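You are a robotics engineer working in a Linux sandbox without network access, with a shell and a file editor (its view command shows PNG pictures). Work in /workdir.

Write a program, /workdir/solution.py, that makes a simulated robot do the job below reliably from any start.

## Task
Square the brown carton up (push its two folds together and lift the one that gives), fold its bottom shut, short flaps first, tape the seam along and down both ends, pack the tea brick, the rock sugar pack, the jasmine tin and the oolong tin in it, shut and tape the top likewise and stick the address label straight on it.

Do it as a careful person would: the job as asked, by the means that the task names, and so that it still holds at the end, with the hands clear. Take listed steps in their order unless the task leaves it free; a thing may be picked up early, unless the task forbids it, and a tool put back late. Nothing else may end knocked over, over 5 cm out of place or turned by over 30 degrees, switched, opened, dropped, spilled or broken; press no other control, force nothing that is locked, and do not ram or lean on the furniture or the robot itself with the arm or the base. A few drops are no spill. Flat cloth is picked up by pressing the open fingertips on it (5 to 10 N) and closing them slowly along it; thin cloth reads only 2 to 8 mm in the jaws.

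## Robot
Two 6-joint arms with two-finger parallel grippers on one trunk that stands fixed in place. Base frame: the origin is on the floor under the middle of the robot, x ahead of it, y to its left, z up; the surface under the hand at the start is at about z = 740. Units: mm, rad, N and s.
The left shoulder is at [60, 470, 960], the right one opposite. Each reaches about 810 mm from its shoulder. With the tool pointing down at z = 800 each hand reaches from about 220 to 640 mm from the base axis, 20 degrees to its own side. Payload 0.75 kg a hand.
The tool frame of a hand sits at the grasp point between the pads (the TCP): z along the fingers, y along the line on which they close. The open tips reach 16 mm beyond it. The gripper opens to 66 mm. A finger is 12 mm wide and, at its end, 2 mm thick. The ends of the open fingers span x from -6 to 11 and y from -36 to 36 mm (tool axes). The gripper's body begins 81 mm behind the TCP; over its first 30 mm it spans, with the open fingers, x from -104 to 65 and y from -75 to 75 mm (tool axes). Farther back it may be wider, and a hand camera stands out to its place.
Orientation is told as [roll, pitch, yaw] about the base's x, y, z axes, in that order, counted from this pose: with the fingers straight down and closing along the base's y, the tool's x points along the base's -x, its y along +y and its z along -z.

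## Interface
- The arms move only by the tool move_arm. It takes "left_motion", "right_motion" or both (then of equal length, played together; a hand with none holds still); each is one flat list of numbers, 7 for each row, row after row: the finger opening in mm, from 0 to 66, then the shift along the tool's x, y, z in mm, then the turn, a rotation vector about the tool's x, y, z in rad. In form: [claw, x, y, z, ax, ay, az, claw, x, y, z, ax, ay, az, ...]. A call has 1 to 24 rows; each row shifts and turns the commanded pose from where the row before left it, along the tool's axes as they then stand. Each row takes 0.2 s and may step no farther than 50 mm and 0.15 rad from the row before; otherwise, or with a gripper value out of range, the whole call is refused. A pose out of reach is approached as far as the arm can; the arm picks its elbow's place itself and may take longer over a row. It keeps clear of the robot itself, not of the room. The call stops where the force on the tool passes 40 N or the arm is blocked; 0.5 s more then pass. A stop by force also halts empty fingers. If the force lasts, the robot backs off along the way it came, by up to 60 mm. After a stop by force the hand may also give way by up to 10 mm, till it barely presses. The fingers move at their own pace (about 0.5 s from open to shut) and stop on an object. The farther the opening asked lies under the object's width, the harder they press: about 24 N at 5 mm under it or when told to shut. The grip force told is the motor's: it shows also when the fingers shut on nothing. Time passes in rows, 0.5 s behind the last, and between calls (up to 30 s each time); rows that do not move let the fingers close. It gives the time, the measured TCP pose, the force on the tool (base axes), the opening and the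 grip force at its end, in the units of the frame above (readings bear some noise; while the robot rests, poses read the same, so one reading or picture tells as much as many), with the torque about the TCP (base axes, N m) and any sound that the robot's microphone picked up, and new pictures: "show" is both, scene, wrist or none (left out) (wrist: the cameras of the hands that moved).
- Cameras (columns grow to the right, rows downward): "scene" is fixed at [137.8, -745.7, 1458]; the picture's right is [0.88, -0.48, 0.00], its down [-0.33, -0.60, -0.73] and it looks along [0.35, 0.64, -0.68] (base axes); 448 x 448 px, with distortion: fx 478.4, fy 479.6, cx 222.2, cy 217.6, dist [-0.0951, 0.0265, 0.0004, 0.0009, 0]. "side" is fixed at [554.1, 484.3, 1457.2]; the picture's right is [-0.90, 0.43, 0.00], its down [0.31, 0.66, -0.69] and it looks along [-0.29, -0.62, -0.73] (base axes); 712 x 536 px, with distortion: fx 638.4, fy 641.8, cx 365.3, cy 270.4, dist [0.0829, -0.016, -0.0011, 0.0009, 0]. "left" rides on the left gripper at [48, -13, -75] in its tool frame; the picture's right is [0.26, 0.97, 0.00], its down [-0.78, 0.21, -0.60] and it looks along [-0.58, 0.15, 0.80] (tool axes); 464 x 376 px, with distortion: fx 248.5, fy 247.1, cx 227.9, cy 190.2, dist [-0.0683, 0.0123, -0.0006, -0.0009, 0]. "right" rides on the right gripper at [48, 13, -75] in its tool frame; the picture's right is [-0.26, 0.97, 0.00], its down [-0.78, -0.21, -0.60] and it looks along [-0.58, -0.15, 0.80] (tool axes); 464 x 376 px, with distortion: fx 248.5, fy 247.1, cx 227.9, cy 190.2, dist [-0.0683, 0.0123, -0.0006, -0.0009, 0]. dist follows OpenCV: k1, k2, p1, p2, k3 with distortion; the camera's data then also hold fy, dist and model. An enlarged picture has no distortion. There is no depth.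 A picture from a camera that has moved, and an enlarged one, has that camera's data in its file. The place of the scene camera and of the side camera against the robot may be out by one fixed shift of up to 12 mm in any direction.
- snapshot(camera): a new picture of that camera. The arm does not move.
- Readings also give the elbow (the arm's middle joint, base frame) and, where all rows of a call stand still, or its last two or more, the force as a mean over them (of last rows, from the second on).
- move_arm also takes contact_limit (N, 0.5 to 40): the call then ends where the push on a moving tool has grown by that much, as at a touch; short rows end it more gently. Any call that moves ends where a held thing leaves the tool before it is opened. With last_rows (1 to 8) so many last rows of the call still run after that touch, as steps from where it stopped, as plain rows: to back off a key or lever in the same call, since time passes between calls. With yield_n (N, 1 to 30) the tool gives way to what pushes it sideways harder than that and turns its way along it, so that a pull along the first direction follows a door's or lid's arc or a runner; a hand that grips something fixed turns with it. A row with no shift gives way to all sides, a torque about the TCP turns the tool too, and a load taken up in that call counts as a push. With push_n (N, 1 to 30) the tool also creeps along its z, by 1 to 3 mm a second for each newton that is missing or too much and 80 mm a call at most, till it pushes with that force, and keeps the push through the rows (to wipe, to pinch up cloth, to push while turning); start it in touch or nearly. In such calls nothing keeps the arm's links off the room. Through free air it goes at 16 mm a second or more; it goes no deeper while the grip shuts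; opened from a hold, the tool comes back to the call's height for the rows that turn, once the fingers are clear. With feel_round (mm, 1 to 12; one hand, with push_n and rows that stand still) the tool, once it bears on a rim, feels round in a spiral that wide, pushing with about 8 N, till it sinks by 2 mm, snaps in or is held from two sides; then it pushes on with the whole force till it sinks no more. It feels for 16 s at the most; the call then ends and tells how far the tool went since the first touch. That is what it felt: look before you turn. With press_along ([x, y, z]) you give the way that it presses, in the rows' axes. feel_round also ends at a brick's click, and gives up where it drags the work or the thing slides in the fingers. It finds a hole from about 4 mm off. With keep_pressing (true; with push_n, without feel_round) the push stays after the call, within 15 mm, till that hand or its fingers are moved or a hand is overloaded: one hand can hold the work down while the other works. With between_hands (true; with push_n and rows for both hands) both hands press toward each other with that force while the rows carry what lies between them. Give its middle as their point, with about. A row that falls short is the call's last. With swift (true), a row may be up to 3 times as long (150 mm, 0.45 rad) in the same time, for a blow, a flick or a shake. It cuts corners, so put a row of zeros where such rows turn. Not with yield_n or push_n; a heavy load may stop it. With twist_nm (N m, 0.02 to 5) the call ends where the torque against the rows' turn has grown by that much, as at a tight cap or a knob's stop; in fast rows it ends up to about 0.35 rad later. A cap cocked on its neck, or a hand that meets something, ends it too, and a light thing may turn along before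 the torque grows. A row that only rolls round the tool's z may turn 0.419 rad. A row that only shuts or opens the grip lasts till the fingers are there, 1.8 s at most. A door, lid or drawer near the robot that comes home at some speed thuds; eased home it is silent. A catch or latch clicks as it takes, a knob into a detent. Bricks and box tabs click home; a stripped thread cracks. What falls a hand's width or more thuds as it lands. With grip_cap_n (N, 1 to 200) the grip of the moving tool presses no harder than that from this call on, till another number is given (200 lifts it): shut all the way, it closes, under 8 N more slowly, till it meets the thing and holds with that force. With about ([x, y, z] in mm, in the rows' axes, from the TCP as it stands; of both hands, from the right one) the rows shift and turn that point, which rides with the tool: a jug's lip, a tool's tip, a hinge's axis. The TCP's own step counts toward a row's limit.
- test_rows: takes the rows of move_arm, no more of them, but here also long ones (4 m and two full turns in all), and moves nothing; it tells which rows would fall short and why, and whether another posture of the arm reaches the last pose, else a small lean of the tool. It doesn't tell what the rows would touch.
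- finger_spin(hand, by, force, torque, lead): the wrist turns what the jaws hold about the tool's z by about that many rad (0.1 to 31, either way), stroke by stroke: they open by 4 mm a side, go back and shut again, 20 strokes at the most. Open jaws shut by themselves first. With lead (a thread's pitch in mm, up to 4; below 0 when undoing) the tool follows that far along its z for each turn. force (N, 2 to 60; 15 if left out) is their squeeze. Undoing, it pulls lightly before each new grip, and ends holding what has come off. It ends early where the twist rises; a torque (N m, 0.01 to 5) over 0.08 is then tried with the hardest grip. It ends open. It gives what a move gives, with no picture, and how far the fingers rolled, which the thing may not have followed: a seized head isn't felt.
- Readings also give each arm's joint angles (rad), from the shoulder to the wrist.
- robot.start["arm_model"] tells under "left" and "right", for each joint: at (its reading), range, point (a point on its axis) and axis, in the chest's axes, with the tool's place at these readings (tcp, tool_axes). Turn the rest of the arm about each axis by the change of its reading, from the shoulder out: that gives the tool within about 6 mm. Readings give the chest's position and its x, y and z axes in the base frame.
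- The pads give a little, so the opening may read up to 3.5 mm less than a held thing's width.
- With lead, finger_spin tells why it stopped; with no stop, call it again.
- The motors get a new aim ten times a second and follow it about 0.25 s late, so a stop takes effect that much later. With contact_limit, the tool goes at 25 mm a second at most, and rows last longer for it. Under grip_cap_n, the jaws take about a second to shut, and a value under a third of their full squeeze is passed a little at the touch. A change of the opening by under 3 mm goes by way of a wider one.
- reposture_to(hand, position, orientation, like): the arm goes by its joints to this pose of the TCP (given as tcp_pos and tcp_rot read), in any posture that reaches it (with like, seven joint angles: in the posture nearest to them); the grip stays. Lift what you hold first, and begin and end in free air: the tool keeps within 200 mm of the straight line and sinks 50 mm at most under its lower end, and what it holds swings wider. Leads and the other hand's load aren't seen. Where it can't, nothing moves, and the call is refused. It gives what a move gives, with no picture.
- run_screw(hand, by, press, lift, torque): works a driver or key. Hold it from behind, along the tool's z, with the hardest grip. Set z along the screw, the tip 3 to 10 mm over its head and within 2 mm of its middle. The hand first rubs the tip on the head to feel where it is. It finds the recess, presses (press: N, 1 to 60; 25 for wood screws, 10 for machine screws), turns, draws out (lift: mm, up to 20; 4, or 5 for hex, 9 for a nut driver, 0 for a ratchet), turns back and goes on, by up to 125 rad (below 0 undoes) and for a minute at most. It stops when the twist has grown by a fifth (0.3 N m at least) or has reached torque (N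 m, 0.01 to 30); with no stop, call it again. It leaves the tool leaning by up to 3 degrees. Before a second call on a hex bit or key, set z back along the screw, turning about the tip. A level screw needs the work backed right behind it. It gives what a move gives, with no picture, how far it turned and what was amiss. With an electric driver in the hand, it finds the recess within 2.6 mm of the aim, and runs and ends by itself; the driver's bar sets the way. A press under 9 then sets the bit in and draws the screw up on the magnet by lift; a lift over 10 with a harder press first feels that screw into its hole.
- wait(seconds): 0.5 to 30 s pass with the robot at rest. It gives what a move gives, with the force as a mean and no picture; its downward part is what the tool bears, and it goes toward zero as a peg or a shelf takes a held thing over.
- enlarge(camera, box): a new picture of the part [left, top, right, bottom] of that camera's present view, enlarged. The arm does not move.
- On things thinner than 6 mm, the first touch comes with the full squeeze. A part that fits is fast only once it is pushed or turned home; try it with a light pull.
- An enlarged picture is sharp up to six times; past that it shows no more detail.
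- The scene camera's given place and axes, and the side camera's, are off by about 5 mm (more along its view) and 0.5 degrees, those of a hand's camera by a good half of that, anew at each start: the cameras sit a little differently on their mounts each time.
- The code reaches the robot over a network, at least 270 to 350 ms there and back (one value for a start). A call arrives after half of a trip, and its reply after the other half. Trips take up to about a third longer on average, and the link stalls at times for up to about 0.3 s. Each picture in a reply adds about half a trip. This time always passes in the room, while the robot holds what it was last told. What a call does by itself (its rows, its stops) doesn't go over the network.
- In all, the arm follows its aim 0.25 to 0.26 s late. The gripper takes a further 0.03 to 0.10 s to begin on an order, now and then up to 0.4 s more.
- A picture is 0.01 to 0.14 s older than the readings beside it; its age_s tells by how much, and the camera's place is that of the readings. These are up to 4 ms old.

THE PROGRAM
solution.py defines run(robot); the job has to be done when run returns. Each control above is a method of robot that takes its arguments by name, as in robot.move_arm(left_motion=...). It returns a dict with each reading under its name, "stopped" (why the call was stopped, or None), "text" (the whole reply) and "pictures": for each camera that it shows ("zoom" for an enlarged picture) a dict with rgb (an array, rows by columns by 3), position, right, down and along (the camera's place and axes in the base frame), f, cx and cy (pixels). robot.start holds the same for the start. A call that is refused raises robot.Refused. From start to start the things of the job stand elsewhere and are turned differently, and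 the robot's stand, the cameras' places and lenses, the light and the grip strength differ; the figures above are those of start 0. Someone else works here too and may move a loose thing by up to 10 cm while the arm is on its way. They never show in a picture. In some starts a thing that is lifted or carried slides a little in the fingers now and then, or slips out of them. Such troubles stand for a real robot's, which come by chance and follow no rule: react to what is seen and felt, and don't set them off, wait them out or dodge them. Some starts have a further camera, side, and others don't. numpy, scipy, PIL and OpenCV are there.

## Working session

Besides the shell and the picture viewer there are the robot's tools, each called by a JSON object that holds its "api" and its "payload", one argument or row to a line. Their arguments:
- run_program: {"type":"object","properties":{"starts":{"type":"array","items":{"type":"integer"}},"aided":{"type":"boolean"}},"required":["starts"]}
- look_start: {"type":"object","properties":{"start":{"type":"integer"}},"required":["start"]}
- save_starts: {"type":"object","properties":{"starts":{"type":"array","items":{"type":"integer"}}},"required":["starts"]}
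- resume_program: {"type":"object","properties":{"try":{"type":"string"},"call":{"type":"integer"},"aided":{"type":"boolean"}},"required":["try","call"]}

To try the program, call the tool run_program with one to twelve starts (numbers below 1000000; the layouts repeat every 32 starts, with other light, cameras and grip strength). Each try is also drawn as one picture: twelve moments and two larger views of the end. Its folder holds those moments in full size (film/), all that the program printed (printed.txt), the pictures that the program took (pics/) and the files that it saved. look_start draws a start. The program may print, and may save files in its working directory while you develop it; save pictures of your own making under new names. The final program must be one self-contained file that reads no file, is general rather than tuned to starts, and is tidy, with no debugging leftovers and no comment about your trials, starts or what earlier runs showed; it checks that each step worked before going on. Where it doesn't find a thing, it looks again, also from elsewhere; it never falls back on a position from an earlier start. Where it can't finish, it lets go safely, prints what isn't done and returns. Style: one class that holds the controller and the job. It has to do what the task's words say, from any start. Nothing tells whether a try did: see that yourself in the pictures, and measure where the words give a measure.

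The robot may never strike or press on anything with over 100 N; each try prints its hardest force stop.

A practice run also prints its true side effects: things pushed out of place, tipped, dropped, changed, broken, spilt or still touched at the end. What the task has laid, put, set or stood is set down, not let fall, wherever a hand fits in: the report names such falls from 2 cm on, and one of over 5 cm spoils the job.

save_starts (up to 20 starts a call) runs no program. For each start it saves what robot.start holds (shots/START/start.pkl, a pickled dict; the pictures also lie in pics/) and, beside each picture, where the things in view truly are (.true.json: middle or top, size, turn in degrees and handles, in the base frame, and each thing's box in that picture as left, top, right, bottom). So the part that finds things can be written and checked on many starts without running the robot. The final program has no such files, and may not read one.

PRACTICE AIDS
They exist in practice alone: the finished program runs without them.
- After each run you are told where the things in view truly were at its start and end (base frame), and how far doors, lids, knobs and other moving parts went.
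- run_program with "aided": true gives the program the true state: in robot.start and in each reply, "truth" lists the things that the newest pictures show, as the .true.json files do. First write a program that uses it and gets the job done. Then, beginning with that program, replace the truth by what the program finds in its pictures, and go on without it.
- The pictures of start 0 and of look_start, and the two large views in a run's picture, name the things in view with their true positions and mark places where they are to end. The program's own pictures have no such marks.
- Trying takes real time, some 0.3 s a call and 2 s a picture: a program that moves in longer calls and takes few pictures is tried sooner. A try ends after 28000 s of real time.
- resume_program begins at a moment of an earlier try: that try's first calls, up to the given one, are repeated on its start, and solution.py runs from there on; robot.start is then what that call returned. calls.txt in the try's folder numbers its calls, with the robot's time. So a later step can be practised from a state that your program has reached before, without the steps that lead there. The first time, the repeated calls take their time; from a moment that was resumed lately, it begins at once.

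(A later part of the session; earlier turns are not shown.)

```bash
cd /workdir; sed -n 1,300p src/c_control.py
```

```text
# ------------------------------------------------------------------------------------------- the controller and the job

class Packer:
    """Drives both arms through the job. All poses are in the frame that the calibration sets up."""

    def __init__(self, robot):
        self.robot, self.reading = robot, robot.start
        self.arms = {hand: SimpleNamespace(offset=np.zeros(6), shift=np.zeros(3), gap=WIDE, load=EMPTY)
                     for hand in HANDS}
        for hand in HANDS:
            self.take_over(hand, True)
        self.cameras = {name: SimpleNamespace(mount=np.zeros(6), tints=[], first=make_view(picture))
                        for name, picture in robot.start['pictures'].items()}
        self.fixed = [name for name in self.cameras if name not in HANDS]
        self.models = {name: models[0] for name, models in MODELS.items()}
        self.places, self.homes, self.obstacles, self.fallen = {}, {}, {}, set()
        self.sounds, self.lane, self.edge = [], 0.0, 0.0
        self.carton = SimpleNamespace(lying=True, sealed=False, shear=0.0, flaps=[0] * 4)
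        self.random = np.random.default_rng(0)

    # ---------------------------------------------------------------------------------------------------- readings

    def told_joints(self, hand):
        return np.delete(self.reading[hand + '_joint angles'], 2)

    def told_pose(self, hand):
        axes = Rotation.from_euler('xyz', self.reading[hand + '_tcp_rot']).as_matrix() @ DOWN
        return np.array(self.reading[hand + '_tcp_pos'], float), axes

    def joints(self, hand):
        return self.told_joints(hand) + self.arms[hand].offset

    def pose_at(self, hand, joints):
        position, axes = forward(hand, joints)[:2]
        return position + self.arms[hand].shift, axes

    def pose(self, hand):
        """Where the tool is."""
        return self.pose_at(hand, self.joints(hand))

    def aim(self, hand):
        """Where the tool is meant to be."""
        return self.pose_at(hand, self.arms[hand].goal)

    def tip(self, hand):
        position, axes = self.pose(hand)
        return position + axes @ self.arms[hand].load.tip

    def opening(self, hand):
        return self.reading[hand + '_finger_gap']

    def solve(self, hand, position, axes, flipped=None):
        flipped = self.arms[hand].goal[4] < 0 if flipped is None else flipped
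        return inverse(hand, position - self.arms[hand].shift, axes, flipped)

    # ------------------------------------------------------------------------------------------------------ moving

    def take_over(self, hand, stopped=False):
        """Goes on from where the arm stands. After a stop the robot's own command lies there too."""
        arm = self.arms[hand]
        arm.goal, arm.trim, arm.force = self.joints(hand), np.zeros(6), np.zeros(3)
        if stopped:
            arm.command, arm.ordered, arm.sense = self.told_joints(hand), self.told_joints(hand), np.zeros(6)

    def order(self, hand, joints, force):
        """The joint command under which the soft arm stands at those joints while its tip exerts that force."""
        arm = self.arms[hand]
        position, axes = forward(hand, joints + np.vstack([np.zeros(6), np.eye(6) * 1e-4]))[:2]
        work = (position + axes @ arm.load.tip) @ force + (position + axes @ arm.load.middle)[:, 2] * arm.load.weight
        return joints - arm.offset + arm.trim + (work[1:] - work[0]) * 10 / STIFFNESS

    def allow_for_lag(self, hand, joints):
        """The command that brings the joints to those angles against their friction and the arm's weight."""
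        arm, load = self.arms[hand], gravity_load(hand, joints)
        arm.sense, arm.ordered = np.clip(arm.sense + (joints - arm.ordered) / 0.003, -1, 1), joints
        return joints + arm.sense * (FRICTION[0] + FRICTION[1] * np.abs(load)) + SAG * load

    def play(self, tracks, **options):
        """Sends lists of joint commands, one for each hand, split into rows that the robot takes."""
        rows = {hand: [] for hand in tracks}
        for commands in zip(*tracks.values()):
            lines = {hand: (self.arms[hand].command, self.allow_for_lag(hand, q)) for hand, q in zip(tracks, commands)}
            count = max(rows_needed(hand, *line) for hand, line in lines.items())
            for hand, line in lines.items():
                positions, axes = forward(hand, np.linspace(*line, count + 1))[:2]
                rows[hand] += [[self.arms[hand].gap, *((positions[k + 1] - positions[k]) @ axes[k]),
                                *rotation_vector(axes[k].T @ axes[k + 1])] for k in range(count)]
                self.arms[hand].command = line[1]
        total, show = max(map(len, rows.values())), options.pop('show', 'none')
        for first in range(0, total, 24):
            motions = {hand + '_motion': np.ravel(own[first:first + 24]).tolist() for hand, own in rows.items()}
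            self.reading = self.robot.move_arm(**motions, **options, show=show if first + 24 >= total else 'none')
            lines = self.reading['text'].split('\n')
            self.sounds += [line for line in lines if 'heard' in line]
            stop = self.reading['stopped'] or next((line for line in lines if 'short' in line), None)
            if stop:
                for hand in tracks:
                    self.take_over(hand, True)
                raise Trouble(f'the arm stopped: {stop}')

    def reposture(self, hand):
        """Sends an arm to its goal by its joints. Unlike rows, which are steps, this sets the robot's command outright."""
        arm = self.arms[hand]
        command = self.allow_for_lag(hand, self.order(hand, arm.goal, arm.force))
        position, axes = forward(hand, command)[:2]
        try:
            self.reading = self.robot.reposture_to(
                hand=hand, position=position.tolist(), like=np.insert(command, 2, 0).tolist(),
                orientation=Rotation.from_matrix(axes @ DOWN).as_euler('xyz').tolist())
            arm.command = command
        except self.robot.Refused:
            self.take_over(hand)
            raise Trouble(f'the {hand} arm cannot take that posture')

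    def move(self, ways, step=40, **options):
        """Takes each hand on straight lines through its poses, with rows of that many mm.

        A pose may carry a third item, the force to exert there; without it the force stays as it is.
        """
        state = {hand: (self.arms[hand].goal, self.arms[hand].force) for hand in ways}
        tracks = {hand: [] for hand in ways}
        for targets in zip(*ways.values()):
            legs, count = {}, 1
            for hand, (position, axes, *force) in zip(ways, targets):
                here = self.pose_at(hand, state[hand][0])
                push = force[0] - state[hand][1] if force else np.zeros(3)
                legs[hand] = here, position - here[0], rotation_vector(here[1].T @ axes), push
                length = max(np.linalg.norm(v) * scale for v, scale in zip(legs[hand][1:], (1, 150, 2.5)))
                count = max(count, int(np.ceil(length / step)))
            t = np.arange(1, count + 1)[:, None] / count
            for hand, (here, shift, twist, push) in legs.items():
                joints, slack = self.solve(hand, here[0] + t * shift, here[1] @ rotation(t * twist))
                if slack.min() < 0 or to_limits(joints - self.arms[hand].offset).min() < 0:
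                    raise Trouble(f'a pose is out of the {hand} arm\'s reach')
                forces = state[hand][1] + t * push
                tracks[hand] += [self.order(hand, q, force) for q, force in zip(joints, forces)]
                state[hand] = joints[-1], forces[-1]
        for hand in ways:
            self.arms[hand].goal, self.arms[hand].force = state[hand]
        self.play(tracks, **options)

    def go(self, hand, *poses, **options):
        self.move({hand: poses}, **options)

    def shift(self, hand, by, **options):
        self.go(hand, shifted(self.aim(hand), by), **options)

    def grip(self, hand, gap, **options):
        self.arms[hand].gap = gap
        self.play({hand: [self.arms[hand].ordered]}, **options)
        return self.opening(hand)

    def settle(self, *hands, within=2.0):
        """Trims the commands of hands until they stand where they are meant to."""
        for _ in range(4):
            tracks = {}
            for hand in hands:
                arm, (position, axes), aim = self.arms[hand], self.pose(hand), self.aim(hand)
                error = np.linalg.norm(position - aim[0] + (axes - aim[1]) @ arm.load.tip)
                if error > 22:
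                    raise Trouble(f'the {hand} hand is held up')
                if error > within:
                    arm.trim = np.clip(arm.trim + arm.goal - self.joints(hand), -0.06, 0.06)
                    tracks[hand] = [self.order(hand, arm.goal, arm.force)]
            if not tracks:
                return
            self.play(tracks)

    def hold(self, hand, name, origin, axes):
        """Notes that a hand holds a thing, whose place is given in the tool's axes."""
        model = self.models[name]
        points = np.vstack([grid(low, high, (3, 3, 2)) for low, high in model.boxes])
        self.obstacles.pop(name, None)
        self.arms[hand].load = SimpleNamespace(name=name, origin=origin, axes=axes, points=origin + points @ axes.T,
                                               tip=origin + axes @ model.tip, middle=origin + axes @ model.middle,
                                               weight=model.weight)

    def carrying(self, hand, origin, axes):
        """The tool pose that puts what a hand holds at that place."""
        load = self.arms[hand].load
        return by_tip(origin, axes @ load.axes.T, load.origin)

    def carried(self, hand):
        """The place of what a hand holds."""
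        load, (position, axes) = self.arms[hand].load, self.pose(hand)
        return position + axes @ load.origin, axes @ load.axes

    # ---------------------------------------------------------------------------------------------------- planning

    def boxes(self, *ignore, unseen=False):
        """The boxes round the things on the table, and if asked round what has not been seen yet."""
        ignore += () if unseen else ('unseen',)
        return [box for name, own in self.obstacles.items() if name not in ignore for box in own]

    def spheres(self, hand, joints, gap=None):
        arm = self.arms[hand]
        points = np.vstack([hand_points(arm.gap if gap is None else gap), arm.load.points])
        centres, radii = arm_spheres(hand, joints, points)
        return centres + arm.shift, radii

    def clearance(self, hand, joints, gap=None, ignore=()):
        """For each set of joint angles, the arm's least distance from the room, the robot and the things."""
        centres, radii = self.spheres(hand, joints, gap)
        distances = [distance_to(box, centres) for box in ROBOT_BODY + self.boxes(*ignore, unseen=True)]
        if 'table' not in ignore:
            distances.append(centres[..., 2] - TABLE)
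        if OTHER[hand] not in ignore:
            others, sizes = self.spheres(OTHER[hand], self.arms[OTHER[hand]].goal)
            distances.append((cdist(centres.reshape(-1, 3), others) - sizes - 15).min(1).reshape(centres.shape[:-1]))
        return (np.min(distances, 0) - radii).min(-1)

    def room(self, hand, plans, flipped=None, **options):
        """For each list of poses, the least of its clearance and of what is left of the arm's reach and joint travel."""
        if not len(plans):
            raise Trouble(f'the {hand} hand has nowhere to go')
        joints, slack = self.solve(hand, *(np.array([[pose[k] for pose in plan] for plan in plans]) for k in (0, 1)),
                                   flipped)
        off_base = np.linalg.norm((forward(hand, joints)[3] - SHOULDER[hand])[..., :2], axis=-1) - 170
        room = np.min([slack * 2 - 10, joint_room(joints - self.arms[hand].offset) * 200, off_base], 0).min(1)
        room[(np.abs(np.diff(joints, axis=1)) > 2.5).any((1, 2))] = -100
        usable = room >= min(0, room.max())
        room[usable] = np.minimum(room[usable], self.clearance(hand, joints[usable], **options).min(1))
        return room

    def choose(self, hand, make, *choices, enough=20, least=0, **options):
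        """The poses that make gives for the choices with enough room, or else the most; earlier choices are preferred."""
        ranks = list(product(*(range(len(values)) for values in choices)))
        plans = [make(*(values[k] for values, k in zip(choices, rank))) for rank in ranks]
        room = self.room(hand, plans, **options)
        best = (np.minimum(room, enough) - np.sum(ranks, 1) * 0.7).argmax()
        self.left_room = room[best], [values[k] for values, k in zip(choices, ranks[best])], plans[best]  # DEV
        if room[best] < least:
            raise Trouble(f'the {hand} hand has no room')
        return plans[best]

    def route(self, hand, goal, margin):
        """Joint waypoints from the arm's goal to a new one that keep the margin, as far as the two ends allow."""
        ends = np.array([self.arms[hand].goal, goal])
        at_ends = self.clearance(hand, ends)

        def clear(joints):
            away = np.linalg.norm((joints[:, None] - ends) * JOINT_LEVER, axis=2)
            return self.clearance(hand, joints) >= np.minimum((at_ends - 3 + away * 0.12).min(1), margin)

        def passable(a, b):
            return clear(np.linspace(a, b, int(np.linalg.norm((b - a) * JOINT_LEVER) / 18) + 3)).all()

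        if passable(*ends):
            return [goal]
        nodes = list(ends)
        for position, axes in (self.pose_at(hand, q) for q in ends):
            home = unit((SHOULDER[hand] - position) * [1, 1, 0])
            steps = grid((0, 0, 0), (180, 140, 200), (4, 3, 3))[1:] @ [Z, -axes[:, 2], home]
            nodes += list(self.solve(hand, position + steps, axes)[0])
        mixed = ends[0] + self.random.random((400, 6)) * (ends[1] - ends[0])
        nodes = np.vstack([nodes, mixed + self.random.normal((0, -0.3, 0, 0, 0, 0), 0.35, (400, 6))])
        usable = (joint_room(nodes) > 0.05) & (nodes[:, 4] * goal[4] > 0) & clear(nodes)
        nodes = np.vstack([ends, nodes[2:][usable[2:]]])
        costs, checked = cdist(nodes * JOINT_LEVER, nodes * JOINT_LEVER) + 60, set()
        for _ in range(600):
            before = dijkstra(costs ** 1.3, indices=1, return_predecessors=True)[1]
            if before[0] < 0:
                break
            path = [0]
            while path[-1] != 1:
                path.append(before[path[-1]])
            for edge in zip(path, path[1:]):
                if edge not in checked and not passable(*nodes[list(edge)]):
                    costs[edge] = costs[edge[::-1]] = np.inf
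                    break
                checked.add(edge)
            else:
                return list(nodes[path[1:]])
        raise Trouble(f'there is no free way for the {hand} arm')

    def travel(self, hand, goal, gap=None, margin=40, **options):
        """Takes a hand through free air to a pose, or to a set of joint angles."""
        arm = self.arms[hand]
        if isinstance(goal, tuple):
            goal, slack = self.solve(hand, *goal)
            if slack < 0 or joint_room(goal - arm.offset) < -0.03:
                raise Trouble(f'a pose is out of the {hand} arm\'s reach')
        arm.gap = arm.gap if gap is None else gap
        if goal[4] * arm.goal[4] < 0:
            self.travel(hand, self.crossing(hand, arm.goal[4] < 0))
            self.cross_wrist(hand)
        way = self.route(hand, goal, margin)
        arm.goal, arm.trim, arm.force = goal, np.zeros(6), np.zeros(3)
        self.play({hand: [self.order(hand, q, arm.force) for q in way + [goal]]}, **options)

    @staticmethod
    def crossing(hand, flipped):
        return CROSSING * MIRROR[hand] * np.r_[1, 1, 1, 1, -1 if flipped else 1, 1]

    def cross_wrist(self, hand):
        """Takes a wrist through its straight posture and bends it the other way."""
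        arm = self.arms[hand]
        arm.goal, arm.trim = self.crossing(hand, arm.goal[4] > 0), np.zeros(6)
```

```bash
cd /workdir; sed -n 300,600p src/c_control.py
```

```text
        arm.goal, arm.trim = self.crossing(hand, arm.goal[4] > 0), np.zeros(6)
        self.reposture(hand)
        if np.abs(self.joints(hand) - arm.goal).max() > 0.25:
            self.take_over(hand, True)
            raise Trouble('the wrist did not bend over')

    def back_off(self, hand):
        """Draws a hand away from whatever it touches. It keeps hold of a thing that it carries."""
        arm = self.arms[hand]
        self.take_over(hand)
        if arm.load.name and self.opening(hand) < 12:
            self.note(arm.load.name, np.r_[self.carried(hand)[0][:2], 0])
            self.fallen.add(arm.load.name)
            arm.load = EMPTY
        if not arm.load.name and self.opening(hand) > 1 and self.reading[hand + '_grasp_force'] > 3:
            self.grip(hand, min(self.opening(hand) + 20, WIDE))
        if self.room(hand, [[self.aim(hand)]])[0] < 25:
            ways = [[shifted(backed(self.aim(hand), back * t), Z * up * t) for t in (0.3, 0.6, 1)]
                    for back, up in ((70, 0), (60, 30), (30, 60), (0, 70), (35, 10), (0, 30))]
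            self.go(hand, *ways[np.argmax(self.room(hand, ways) - np.arange(len(ways)))], step=15)
        if self.room(hand, [[self.aim(hand)]], ignore=('carton',))[0] > 0:
            self.reposture(hand)

    def attempt(self, step, *arguments, tries=4):
        """Does a step; if it goes wrong, the hands back off and it is begun again."""
        for left in range(tries)[::-1]:
            try:
                return step(*arguments)
            except Trouble as trouble:
                if not left:
                    raise
                print(f'Once more, as {trouble}.')
            for hand in HANDS:
                with suppress(Trouble):
                    self.back_off(hand)

    # ----------------------------------------------------------------------------------------------------- looking

    def camera_pose(self, view, offset, shift, mount):
        """Where a picture was taken from, given the errors of the arm's readings and of the camera's mount."""
        told = true = self.cameras[view.camera].first.told
        if view.camera in HANDS:
            position, axes = forward(view.camera, view.joints + offset)[:2]
            told, true = ((p + a @ HAND_CAMERA[view.camera][0], a) for p, a in (view.tool, (position + shift, axes)))
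        position, axes = nudged(true, mount)
        change = axes @ told[1].T
        return position + change @ (view.told[0] - told[0]), change @ view.told[1]

    def locate(self, view):
        arm = self.arms.get(view.camera, SimpleNamespace(offset=0, shift=0))
        view.pose = self.camera_pose(view, arm.offset, arm.shift, self.cameras[view.camera].mount)

    def view(self, name, picture):
        view, camera = make_view(picture), self.cameras[name]
        view.camera = name
        if name in HANDS:
            view.joints, view.tool = self.told_joints(name), self.told_pose(name)
        self.locate(view)
        tint = table_tint(view) if len(camera.tints) < 9 else None
        camera.tints += [] if tint is None else [tint]
        view.warmth, view.masks = colour_masks(view.rgb, np.median(camera.tints or [PLAIN_TINT], 0))
        return view

    def snap(self, *names):
        return [self.view(name, self.robot.snapshot(camera=name)['pictures'][name]) for name in names]

    def viewpoints(self, hand, target, distances, tilts, azimuths=range(0, 360, 30), margin=50):
        """Joint angles at which a hand's camera has the target in view ahead of the fingers."""
        ray = frame(HAND_CAMERA[hand][1], X)
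        poses = []
        for tilt in tilts:
            for azimuth in azimuths:
                along = heading(azimuth) * sin(tilt) - Z * cos(tilt)
                for roll in range(0, 360, 30):
                    axes = frame(along, heading(azimuth + 180)) @ turn(Z, roll) @ ray.T
                    poses += [(target - along * d - axes @ HAND_CAMERA[hand][0], axes) for d in distances]
        joints, slack = self.solve(hand, *map(np.array, zip(*poses)))
        joints = joints[(slack > 35) & (joint_room(joints) > 0.25)]
        joints = joints[self.clearance(hand, joints) > margin] if len(joints) else joints
        if not len(joints):
            raise Trouble(f'the {hand} camera cannot be brought to bear')
        positions, axes = self.pose_at(hand, joints)
        boxes = [box for box in self.boxes() if distance_to(box, target) > 10]
        unseen = hidden(boxes, (positions + axes @ HAND_CAMERA[hand][0])[:, None], target + ring(25, 25, 0)).sum(1)
        return joints[unseen == unseen.min()]

    def look_from(self, hand, goal):
        self.travel(hand, goal, WIDE, show='wrist')
        return self.view(hand, self.reading['pictures'][hand])

    def look_at(self, hand, target, distances=(260, 340, 420), tilts=(15, 30, 45), **options):
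        """A picture of the target from the nearest good viewpoint."""
        joints = self.viewpoints(hand, target, distances, tilts, **options)
        return self.look_from(hand, joints[np.linalg.norm((joints - self.arms[hand].goal) * JOINT_LEVER, axis=1).argmin()])

    def park(self, *hands):
        for hand in hands or HANDS:
            if np.any(self.arms[hand].goal != PARKED[hand]):
                self.travel(hand, PARKED[hand], WIDE)

    # ------------------------------------------------------------------------------------------------- calibration

    def adjust(self, views, place, reaches):
        """Fits the errors of both arms and of all cameras, and the flat carton's place, to the carton's outline."""
        names = list(self.cameras)
        spread = np.concatenate([(50, 50, 10)] + [ARM_SPREAD if name in HANDS else FIXED_SPREAD for name in names])
        values = np.zeros(len(spread))

        def errors_of(name, scaled):
            first = 3 + 15 * names.index(name)
            return np.split((scaled * spread)[first:first + 15], [6, 9])

        def carton(scaled):
            return [placed(part, place + (scaled * spread)[:3]) for part in flat_shape()]

        def errors(scaled):
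            corners = np.vstack(carton(scaled))
            return np.concatenate([misses(edges, corners, self.camera_pose(edges.view, *errors_of(edges.view.camera,
                                   scaled))) * edges.scale * 0.5 for edges in matches] + [scaled])

        for reach in reaches:
            matches = [match(view, carton(values), reach) for view in views]
            result = least_squares(errors, values, loss='soft_l1', max_nfev=12)
            values = result.x
            for name in names:
                offset, shift, self.cameras[name].mount = errors_of(name, values)
                if name in HANDS:
                    self.arms[name].goal = self.arms[name].goal + offset - self.arms[name].offset
                    self.arms[name].offset, self.arms[name].shift = offset, shift
            for view in views:
                self.locate(view)
        corners = np.vstack(carton(values))
        agreeing = [(np.abs(misses(edges, corners)) < 2.5).sum() / max(1, len(edges.edges)) for edges in matches]
        return place + (values * spread)[:3], np.array(agreeing)

    def calibrate(self):
        """Looks at the flat carton from many postures to learn how far the arms and cameras are from their readings."""
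        self.obstacles = {'unseen': [block((0, 0, 0), (150, -900, 0), (900, 900, 110)),
                                     block((0, 0, 0), (540, -900, 0), (900, 900, 450))]}
        for hand in HANDS:
            self.reposture(hand)
        self.park()
        views = self.snap(*self.cameras)
        place = find_flat([view for view in views if view.camera in self.fixed])
        for hand in HANDS:
            candidates = self.viewpoints(hand, placed(np.zeros(3), place), (300, 380, 460), (10, 25, 40, 52), margin=40)
            for joints in spread_out(candidates, 9):
                views.append(self.look_from(hand, joints))
            self.park(hand)
        for view in views:
            if view.camera in HANDS:
                sight(view, [placed(part, place) for part in flat_shape()])
        place, agreeing = self.adjust(views, place, (8, 4, 2.5))
        if np.sort(agreeing)[2] < 0.7:
            raise Trouble('the pictures of the carton do not agree')
        self.note_flat(place)
        return views

    # ------------------------------------------------------------------------------------------------- the things

    def note(self, name, place):
        self.places[name] = np.array(place, float)
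        self.obstacles[name] = [block(place, *corners) for corners in self.models[name].boxes]

    def spots(self, name, model, low, high, pitch=16):
        """Places between two corners of the table where a thing may stand, clear of the other things."""
        points = grid((*low, TABLE + 10), (*high, TABLE + 10), (*((np.array(high) - low) // pitch + 1).astype(int), 1))
        for box in self.boxes(name):
            points = points[distance_to(box, points) > 8]
        return np.vstack([np.c_[points[:, :2], np.full(len(points), yaw)] for yaw in model.yaws])

    def note_flat(self, place):
        self.places['carton'] = place
        self.obstacles['carton'] = [block(place, (-190, -131, 0), (190, 131, 14))]

    def carton_parts(self, shear, flaps):
        """The squared carton's panels about its place. Its x points left, its y toward the robot."""
        parts = tube_shape(flaps, [90 * self.carton.sealed] * 4, shear)
        parts = [part @ turn(X, -90 * self.carton.lying).T for part in parts]
        return [part - Z * np.vstack(parts)[:, 2].min() for part in parts]

    def note_carton(self, place, **state):
        vars(self.carton).update(state)
        corners = np.vstack(self.carton_parts(self.carton.shear, self.carton.flaps))
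        self.places['carton'] = np.array([*place[:2], wrap(place[2])])
        self.obstacles['carton'] = [block(place, corners.min(0), corners.max(0))]

    def fit_carton(self, views, flaps):
        """Fits the carton with its flaps at about those angles: place, shear and flap angles, and the agreement."""
        def shape(values):
            return [placed(part, values) for part in self.carton_parts(values[3], values[4:])]

        known, shear = self.places['carton'], self.carton.shear
        points = np.vstack([part[::2] * 0.8 + part.mean(0) * 0.2 for part in self.carton_parts(shear, flaps)])
        sought = search(views, 'card', points, places_near(known, 120, 30, (17, 17, 7)))[0]
        return [fit(views, shape, np.r_[place, shear, flaps], (20, 20, 8, 5, 6, 6, 6, 6), outside=('table', 'white', 'dark'))
                for place in (known, sought)]

    def see_carton(self, hands=HANDS, states=()):
        """Finds the squared carton anew with the fixed cameras and those hands' cameras.

        Its flaps may be as last noted or in one of those states.
        """
        if hands:
            self.park(*hands)
        views = self.snap(*hands, *self.fixed)
        fits = [result for flaps in (self.carton.flaps, *states) for result in self.fit_carton(views, flaps)]
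        values, agreeing = max(fits, key=lambda result: result[1])
        self.seen = views, values, agreeing
        self.cs()
        if agreeing < 0.4:
            raise Trouble('the carton does not look as it should')
        self.note_carton(values[:3], shear=values[3], flaps=np.clip(values[4:], -45, 90))

    def on_carton(self, point, axes, force=(0, 0, 0), tip=None, place=None):
        """A pose with its force, all given in the carton's axes."""
        place, shear = self.places['carton'] if place is None else place, self.carton.shear
        point = np.array([point[0] + point[1] * sin(shear), point[1] * cos(shear), point[2]])
        return *by_tip(placed(point, place), turn(Z, place[2]) @ axes, tip), turn(Z, place[2]) @ force

    def spot(self, name, views):
        """Notes where a thing is, if those pictures show it. One that has fallen may lie on any side."""
        region, expected = REGIONS.get(name, REGIONS['goods']), self.places.get(name)
        models = MODELS[name] if name in self.fallen else [self.models[name]]
        found = [(*find(views, model, self.spots(name, model, *region), self.boxes(name), expected), model)
                 for model in models]
        place, agreeing, model = max(found, key=lambda result: result[1])
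        self.spotted(name, views, found)  # DEV
        if place is not None:
            self.models[name] = model
            self.note(name, place)
        return place is not None

    def seek(self, name, views):
        """Finds a thing on the table, in the pictures at hand or else in new ones from one place after another."""
        low, high = REGIONS.get(name, REGIONS['goods'])
        for stand in grid((*low, TABLE), (*high, TABLE), (5, 7, 1))[[17, 12, 22, 15, 19, 8, 26, 11, 24]]:
            if self.spot(name, views):
                return
            self.fallen.add(name)
            hand = 'left' if stand[1] > -100 else 'right'
            with suppress(Trouble):
                self.park(OTHER[hand])
                views = views[-2:] + [self.look_at(hand, stand, (340, 420, 500))]
        raise Trouble(f'the {name} is not to be seen')

    def see(self, name):
        """Looks at a thing from close by, and once more if it has been moved."""
        for _ in range(2):
            middle = placed(self.models[name].points.mean(0), self.places[name])
            hand = 'left' if middle[1] > -60 else 'right'
            self.park(OTHER[hand])
            self.seek(name, [*self.snap(*self.fixed), self.look_at(hand, middle)])
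            if np.linalg.norm(placed(self.models[name].points.mean(0), self.places[name]) - middle) < 50:
                break
        return self.places[name]

    def see_again(self, name, views):
        """By how much a thing is off its noted place in pictures taken just before it is gripped."""
        model, place = self.models[name], self.places[name]
        spots = self.spots(name, model, place[:2] - 112, place[:2] + 112)
        seen = find(views, model, spots, self.boxes(name), place)
        self.spotted(name, views, [(*seen, model)])  # DEV
        if seen[0] is not None:
            self.note(name, seen[0])
            turned = wrap(seen[0][2] - place[2], len(model.yaws) * (model.yaws[-1] and model.yaws[1]) or 1e-9)
            change = np.r_[(seen[0] - place)[:2], turned]
            if np.linalg.norm(change) < 14:
                return change
        raise Trouble(f'the {name} has been moved')

    def survey(self):
        """Calibrates, and finds the things on the table and the table's front edge."""
        views = self.calibrate()
        for hand, y, tilts in (('left', 80, (25, 35)), ('left', 240, (0, 15)), ('right', -540, (0, 15))):
            views.append(self.look_at(hand, np.array([420, y, TABLE]), (380, 440), tilts))
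        views += self.snap(*self.fixed)
        for name in MODELS:
            self.seek(name, views)
        self.homes['tape gun'] = self.places['tape gun']
        del self.obstacles['unseen']
        points = grid((150, -650, TABLE), (330, 350, TABLE), (37, 40, 1)).reshape(37, 40, 3)
        shown = sum(sample(view.masks['table'], project(view, points)) for view in views).sum(1)
        self.edge = points[np.argmax(shown > shown.max() / 2), 0, 0]

    def free_around(self, points, ignore=('carton',)):
        """For each set of points, its least distance from the things on the table."""
        return np.min([distance_to(box, points).min(-1) for box in self.boxes(*ignore)], 0)
```

```bash
cd /workdir; cat src/d_square.py src/e_shut.py
```

```text
    # --------------------------------------------------------------------------------------------------- squaring

    def see_flat(self):
        self.park()
        self.note_flat(find_flat(self.snap(*HANDS, 'scene'), self.places['carton']))
        return self.places['carton']

    def fold_poses(self, place):
        """Poses with the shut fingertips at the folds: two of the left hand at the one that stays, with its tips
        turned thin and turned broad, and one of the right hand at the one that gives."""
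        stays, gives = placed(X * -190, place), placed(X * 190, place)
        return (by_tip(stays + Z, lean(place[2], 28, -90)), by_tip(stays + Z * 3, lean(place[2], 29, 180)),
                by_tip(gives + Z * 4, lean(place[2] + 180, 22, 180), TIP_EDGE))

    def flat_goal(self, place):
        """Where the flat carton leaves room for both hands and for its own opening."""
        rim = np.vstack([ring(190, 130, 8), grid((-145, -130, 8), (145, 130, 8), (4, 2, 1))])
        walls = [grid((-190 - up, -130, up), (0, 130, 0), (1, 9, 1)) for up in np.linspace(0, 115, 5)]
        poses = self.fold_poses((0, 0, 0))
        hands = [position - Z * TABLE + hand_points(0) @ axes.T + X * away
                 for (position, axes), away in zip(poses, (-10, -10, 15))]
        goals = np.vstack([place, grid((340, -330, -102), (440, -180, -72), (6, 16, 6))])
        room = self.free_around(swept(np.vstack([rim, *walls, *hands]), goals))
        change = goals - place
        change[:, 2] = wrap(change[:, 2])
        way = np.min([self.free_around(swept(rim, place + change * t)) for t in (0.2, 0.4, 0.6, 0.8)], 0)
        support = swept(grid((-200, -50, 0), (200, 50, 0)), goals)[..., 0].min(1) - self.edge
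        wrists = swept([backed(poses[0], HAND_LENGTH)[0] - Z * TABLE], goals)[:, 0] - self.arms['left'].shift
        reach = UPPER_ARM + FOREARM - np.linalg.norm(wrists - SHOULDER['left'], axis=1)
        scores = np.minimum.reduce([room, way + 10, support + 5, reach - 12, np.full(len(goals), 16)])
        scores -= np.linalg.norm((goals - FLAT_PLACE) * (0.1, 0.06, 0.35), axis=1)
        scores[0] += 5
        return goals[scores.argmax()]

    def dragging_ways(self, stops):
        """Poses in which the shut fingertips of each hand follow a spot of the flat carton through those places."""
        def way(hand, spots):
            def plan(points, swing, tilt):
                return [by_tip(point, lean(bearing(points[2] - SHOULDER[hand]) + swing, tilt)) for point in points]

            return self.choose(hand, plan, spots, (0, 20, -20, 40), (25, 35, 45, 52), gap=0,
                               ignore=('table', 'carton', OTHER[hand]))

        tracks = np.swapaxes(swept(np.vstack([ring(150, 85, 9), ring(110, 40, 9)]), stops), 0, 1)
        left = way('left', tracks[np.linalg.norm(tracks - SHOULDER['left'], axis=2).max(1).argsort()[:16]])
        opposite = 1.5 * placed(np.zeros(3), stops[0]) - 0.5 * left[0][0]
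        return {'left': left, 'right': way('right', tracks[np.linalg.norm(tracks[:, 0] - opposite, axis=1).argsort()[:3]])}

    def slide_flat(self):
        """Slides the flat carton under two fingertips to where it can be opened."""
        share = 1.0
        for _ in range(5):
            place = self.see_flat()
            change = self.flat_goal(place) - place
            change[2] = wrap(change[2])
            if not change.any():
                return
            stops = place + np.linspace(0, min(share, 45 / (abs(change[2]) + 1)), 5)[:, None] * change
            try:
                ways, share = self.dragging_ways(stops), 1.0
            except Trouble:
                share /= 2
                continue
            for hand, way in ways.items():
                self.travel(hand, shifted(way[0], Z * 30), 0)
            self.settle(*HANDS, within=4)
            self.move({hand: [(*way[0], Z * -6)] for hand, way in ways.items()}, step=12)
            drag = {hand: unit(way[-1][0] - way[0][0]) * 1.5 - Z * 6 for hand, way in ways.items()}
            self.move({hand: [(*pose, drag[hand]) for pose in way[1:]] for hand, way in ways.items()}, step=12)
            self.move({hand: [(*shifted(way[-1], Z * 70), Z * 0)] for hand, way in ways.items()})
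            self.note_flat(stops[-1])
        self.see_flat()

    def touch_down(self, hand, pose, force):
        """Lowers a hand to a pose on a surface, and tells by how much the surface is higher than was thought."""
        self.go(hand, (*shifted(pose, -Z * 3), -Z * force), step=8)
        return self.pose(hand)[0][2] - pose[0][2]

    def open_tube(self, height):
        """Pushes the flat carton's folds together and lifts the one that gives, on past upright as card springs back.

        The fold only gives if the right fingertips, that high above the table, meet it between its two layers.
        """
        place = self.places['carton']
        toward = -heading(place[2])
        left, broad, right = self.fold_poses(place)
        left, right = shifted(left, toward * 12), shifted(right, -toward * 14)
        self.travel('left', shifted(left, Z * 45), 0)
        self.travel('right', shifted(right, Z * 45), 0)
        self.move({'left': [shifted(left, Z * 14)], 'right': [shifted(right, Z * 14)]}, step=15)
        self.settle(*HANDS, within=2.5)
        if self.touch_down('left', left, 6) > 4:
            raise Trouble('the left fingertips came down on something')
        right = shifted(right, Z * (self.touch_down('right', right, 12) + height))
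        self.go('right', (*right, Z * 0), step=8)
        self.settle('right', within=1)
        left, right = shifted(left, -toward * 10 - Z * 3), shifted(right, toward * 14)
        self.move({'left': [(*left, -Z * 6), (*left, -Z * 6 - toward * 12)],
                   'right': [right, (*right, toward * 15)]}, step=5)
        self.rep('push'); self.tr()
        hinge = placed(X * 30 + Z * 3, place) + toward * 4

        def arc(angle, push, down=0.0, radius=160.0):
            point = hinge + radius * (Z * sin(angle) - toward * cos(angle))
            return *by_tip(point, right[1], TIP_EDGE), toward * push - Z * down

        self.go('right', shifted(right, Z * 22), step=3)
        self.rep('lift'); self.tr()
        self.move({'left': [(*left, -Z * 6 - toward * 3)], 'right': [arc(25, 7)]}, step=5)
        self.go('right', arc(40, 6, 1), step=6)
        self.rep('40'); self.tr()
        if np.dot(self.tip('right') - hinge, -toward) > 140:
            self.move({'left': [(*left, Z * 0), shifted(left, toward * 15), shifted(left, toward * 15 + Z * 70)],
                       'right': [(*right, toward * 3), (*shifted(right, -toward * 15), Z * 0),
                                 shifted(right, Z * 70 - toward * 15)]}, step=10)
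            raise Trouble('the fold did not give')
        left = shifted(broad, toward * 8 - Z * 3)
        self.move({'left': [left], 'right': [arc(50, 6, 3)]}, step=16)
        self.go('right', arc(60, 6, 6), arc(72, 6, 11), arc(84, 5, 18), step=8)
        self.rep('84'); self.tr()
        self.move({'left': [(*shifted(left, toward * 8 + Z * 12), Z * 0), shifted(left, toward * 35 + Z * 60),
                            shifted(left, toward * 110 + Z * 150), shifted(left, toward * 170 + Z * 200)],
                   'right': [arc(87, 4, 19), arc(93, 2, 18), arc(99, 0, 15), arc(105, 0, 12)]}, step=25)
        self.rep('105'); self.tr()
        self.go('right', arc(115, 0, 9), arc(125, 0, 7), arc(134, 0, 7), step=8)
        self.robot.wait(seconds=10)
        self.rep('137'); self.tr()
        self.go('right', arc(125, 0, 4), arc(110, 0, 3), arc(98, 0, 2), arc(90, 0, 0, 166), step=6)
        self.go('right', arc(84, 0, 0, 180), arc(78, 0, 0, 215), step=10)
        self.note_carton(np.r_[placed(X * -80, place)[:2], place[2] + 180], lying=True, shear=5, flaps=[0] * 4)

    def square_up(self):
        heights = iter((6.7, 5.3, 8, 6.7, 4, 9.3))

        def once():
            self.slide_flat()
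            self.open_tube(next(heights))

        self.attempt(once, tries=6)

    def work_place(self):
        """Where the carton is best shut, taped and turned over: within reach of both arms and clear of the things."""
        body = np.vstack([ring(120, 90, 20), ring(120, 135, 60), grid((120, -90, 70), (190, 90, 70), (2, 5, 1))])
        best, low, high = WORK_PLACES[self.carton.sealed]
        goals = grid((*low, best[2]), (*high, best[2]), (7, 11, 1))
        support = swept(ring(113, 83, 0), goals)[..., 0].min(1) - self.edge
        scores = np.minimum.reduce([self.free_around(swept(body, goals)), support + 25, np.full(len(goals), 25)])
        return goals[(scores - np.linalg.norm(goals - best, axis=1) * 0.2).argmax()]

    def stand_up(self):
        """Takes the carton by its far long flap, the upper one while it lies, and stands it square at the work place."""
        self.see_carton()
        carton, start, goal = self.carton, self.places['carton'], self.work_place()
        far = self.middle_height()
        change = np.r_[goal[:2] - start[:2], wrap(goal[2] - start[2])]

        def plan(along, skew, roll):
            poses = []
            for t, lift in ((0, 0), (0.02, 8), (0.2, 14), (0.4, 12), (0.6, 10), (0.8, 10), (1, 10)):
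                tilt, shear = 90 * (1 - t) * carton.lying, carton.shear * (1 - t)
                height = far * cos(tilt) + (HALF_WIDE * cos(shear) + 1.5) * sin(tilt) + lift
                point = turn(X, -tilt) @ (along - HALF_WIDE * sin(shear), -HALF_WIDE * cos(shear), HINGE_LONG + FLAP - 15)
                axes = turn(X, -tilt * 8 / 9) @ turn(Y, skew) @ DOWN @ turn(Z, roll)
                poses.append((placed(point + Z * height, start + change * t), turn(Z, start[2] + change[2] * t) @ axes))
            return [backed(poses[0], 50)] + poses + [shifted(poses[-1], Z * 42)]

        way = self.choose('right', plan, (0, 25, 50), (0, -15, 15, -30, 30), (0, 180), gap=50, ignore=('carton',))
        self.travel('right', way[0], 50)
        self.settle('right')
        self.go('right', way[1], step=20)
        if not 1 < self.grip('right', 0) < 7:
            self.grip('right', 50)
            self.go('right', way[0])
            raise Trouble('the flap was missed')
        self.go('right', *way[2:-1], step=18)
        self.settle('right', within=3)
        self.go('right', (*shifted(way[-2], -Z * 10), -Z * 2), step=6)
        self.note_carton(goal, lying=False, shear=0.0)
        self.rep('set'); self.tr()
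        if not carton.sealed:
            push = [self.on_carton((HALF_LONG + off, 55, far + 25), lean(180, 33)) for off in (62, -12, 40)]
            self.travel('left', push[0][:2], 0)
            self.go('left', push[1], step=8)
            self.rep('square'); self.tr()
            self.go('left', push[2], step=8)
            self.rep('back'); self.tr()
        self.grip('right', 40)
        self.go('right', (*way[-1], Z * 0))

    # ------------------------------------------------------------------------------------------------------ shutting

    def middle_height(self):
        """How far the middle of the standing carton's walls is above the table."""
        return HINGE_LONG + (BOARD / 2 if self.carton.sealed else FLAP)

    def from_left(self):
        """The left hand's axes at the carton's top, as flat as it can be while its wrist stays bent."""
        return lean(180, 47 if self.carton.sealed else 51)

    def flap_point(self, outward, across, angle, radius, off=5.0):
        """A point off the outer face of the upper flap on that side, when the flap is folded by that angle."""
        reach, hinge = (HALF_LONG, HINGE_SHORT) if outward[0] else (HALF_WIDE, HINGE_LONG)
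        return (outward * (reach - radius * sin(angle) + off * cos(angle)) + across
                + Z * (self.middle_height() + hinge + radius * cos(angle) + off * sin(angle)))

    def fold_short_flaps(self):
        """Folds both short flaps in against each other; then the open right fingers take over and hold both."""
        self.note_carton(self.places['carton'] - (0, 0, self.carton.shear / 2), shear=0.0)
        upright, finger = turn(Z, -10) @ turn(X, -5) @ frame(-Z, -Y), np.array([2.5, WIDE / 2, 16])
        left, right = [], []
        for angle, off, push, down in ((0, 28, 0, 0), (0, 5, 0, 0), (25, 4, 2, 2), (50, 4, 2, 4), (75, 3, 1, 5), (100, 2, 0, 5)):
            left.append(self.on_carton(self.flap_point(X, Y * 3, angle * 1.05, 62 - angle / 10, off + 2),
                                       self.from_left(), (-push, 0, -down)))
            right.append(self.on_carton(self.flap_point(-X, Y * (6 + angle / 8), angle, 62, off), upright, (push, 0, -down), finger))
        self.travel('left', left[0][:2], 0)
        self.travel('right', shifted(right[0], Z * 55), WIDE)
        self.go('right', right[0], step=20)
        self.settle(*HANDS, within=2.5)
        for k in range(1, 6):
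            self.move({'left': left[k:k + 1], 'right': right[k:k + 1]}, step=9)
            self.rep('pushed'); self.tr()
        self.settle(*HANDS, within=4)
        self.rep('shorts'); self.tr()
        self.go('right', self.on_carton((0, 19, self.middle_height() + HINGE_SHORT - 11), upright, (0, 0, -7)), step=5)
        self.rep('centre'); self.tr()
        self.go('left', (*shifted(left[-1], Z * 25), Z * 0), backed(shifted(left[-1], Z * 25), 100), step=15)
        self.rep('handed'); self.tr()

    def fold_long_flaps(self):
        """The left hand pinches the far long flap and turns it over the short ones, which frees the right hand to shut
        the near one. Then the open left fingers shut the far flap and hold both down."""
        def pinch(angle, down):
            point = self.flap_point(-Y, X * 86, angle, 46, 0)
            return self.on_carton(point, turn(X, -angle) @ lean(180, 47), (0, 0, -down), np.zeros(3))

        self.travel('left', backed(pinch(0, 0), 75), 56, margin=15)
        self.settle('left', within=3)
        self.go('left', pinch(0, 0), step=20)
        self.settle('left', within=3)
        self.grip('left', 0)
        self.rep('pinch'); self.tr()
        self.go('left', pinch(16, 2), pinch(32, 4), pinch(46, 6), step=9)
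        self.rep('rolled'); self.tr()
        self.go('right', (*shifted(self.aim('right'), Z * 30), Z * 0), shifted(self.aim('right'), Z * 130), step=15)
        self.rep('up'); self.tr()
        right = [self.on_carton(self.flap_point(Y, X * 5, angle, radius, off), lean(-90, 47 if self.carton.sealed else 55), (0, -push, -down))
                 for angle, radius, off, push, down in ((0, 68, 32, 0, 0), (0, 68, 6, 0, 0), (25, 66, 5, 2, 2.5),
                                                        (50, 62, 5, 2, 4.5), (75, 58, 5, 1, 6), (93, 56, 5, 0, 7))]
        self.travel('right', right[0][:2], 0)
        self.settle('right', within=3)
        self.go('right', *right[1:], step=9)
        self.rep('near'); self.tr()
        self.go('left', pinch(62, 4), step=9)
        self.robot.wait(seconds=10)
        self.go('left', pinch(40, 0), step=9)
        self.grip('left', 24)
        self.go('left', backed(self.aim('left'), 75), step=15)
        self.rep('out'); self.tr()
        outer = np.array([2.5, 26, 16])
        left = [self.on_carton(self.flap_point(-Y, X * 70, angle, radius, off), self.from_left(), (0, push, -down), outer)
                for angle, radius, off, push, down in ((15, 68, 25, 0, 0), (28, 68, 5, 0, 0), (45, 68, 4, 2.5, 2.5),
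                                                       (62, 67, 4, 2.5, 4.5), (78, 62, 3, 1, 6), (91, 56, 2, 0, 11))]
        self.arms['left'].gap = 52
        self.go('left', backed(left[0], 70), left[0])
        self.settle('left', within=3)
        for pose in left[1:]:
            self.move({'left': [pose], 'right': [(*right[-1][:2], right[-1][2] - pose[2] * (0.7, 0.7, 0))]}, step=9)
            self.rep('far'); self.tr()
        self.go('right', (*backed(right[-1], 15), Z * 0), backed(right[-1], 90))
        self.rep('held'); self.tr()
        self.robot.wait(seconds=10)
        self.go('left', (*shifted(left[-1], Z * 15), Z * 0), shifted(left[-1], Z * 80), step=15)
        self.note_carton(self.places['carton'], flaps=SPRUNG)

    def shut(self):
        """Folds the upper flaps in. The long ones spring back halfway, and keep the short ones down."""
        self.see_carton()
        self.fold_short_flaps()
        self.fold_long_flaps()
        self.see_carton()
        if min(self.carton.flaps[:2]) < 70 or min(self.carton.flaps[2:]) < 35:
            raise Trouble('the flaps did not stay folded')
```

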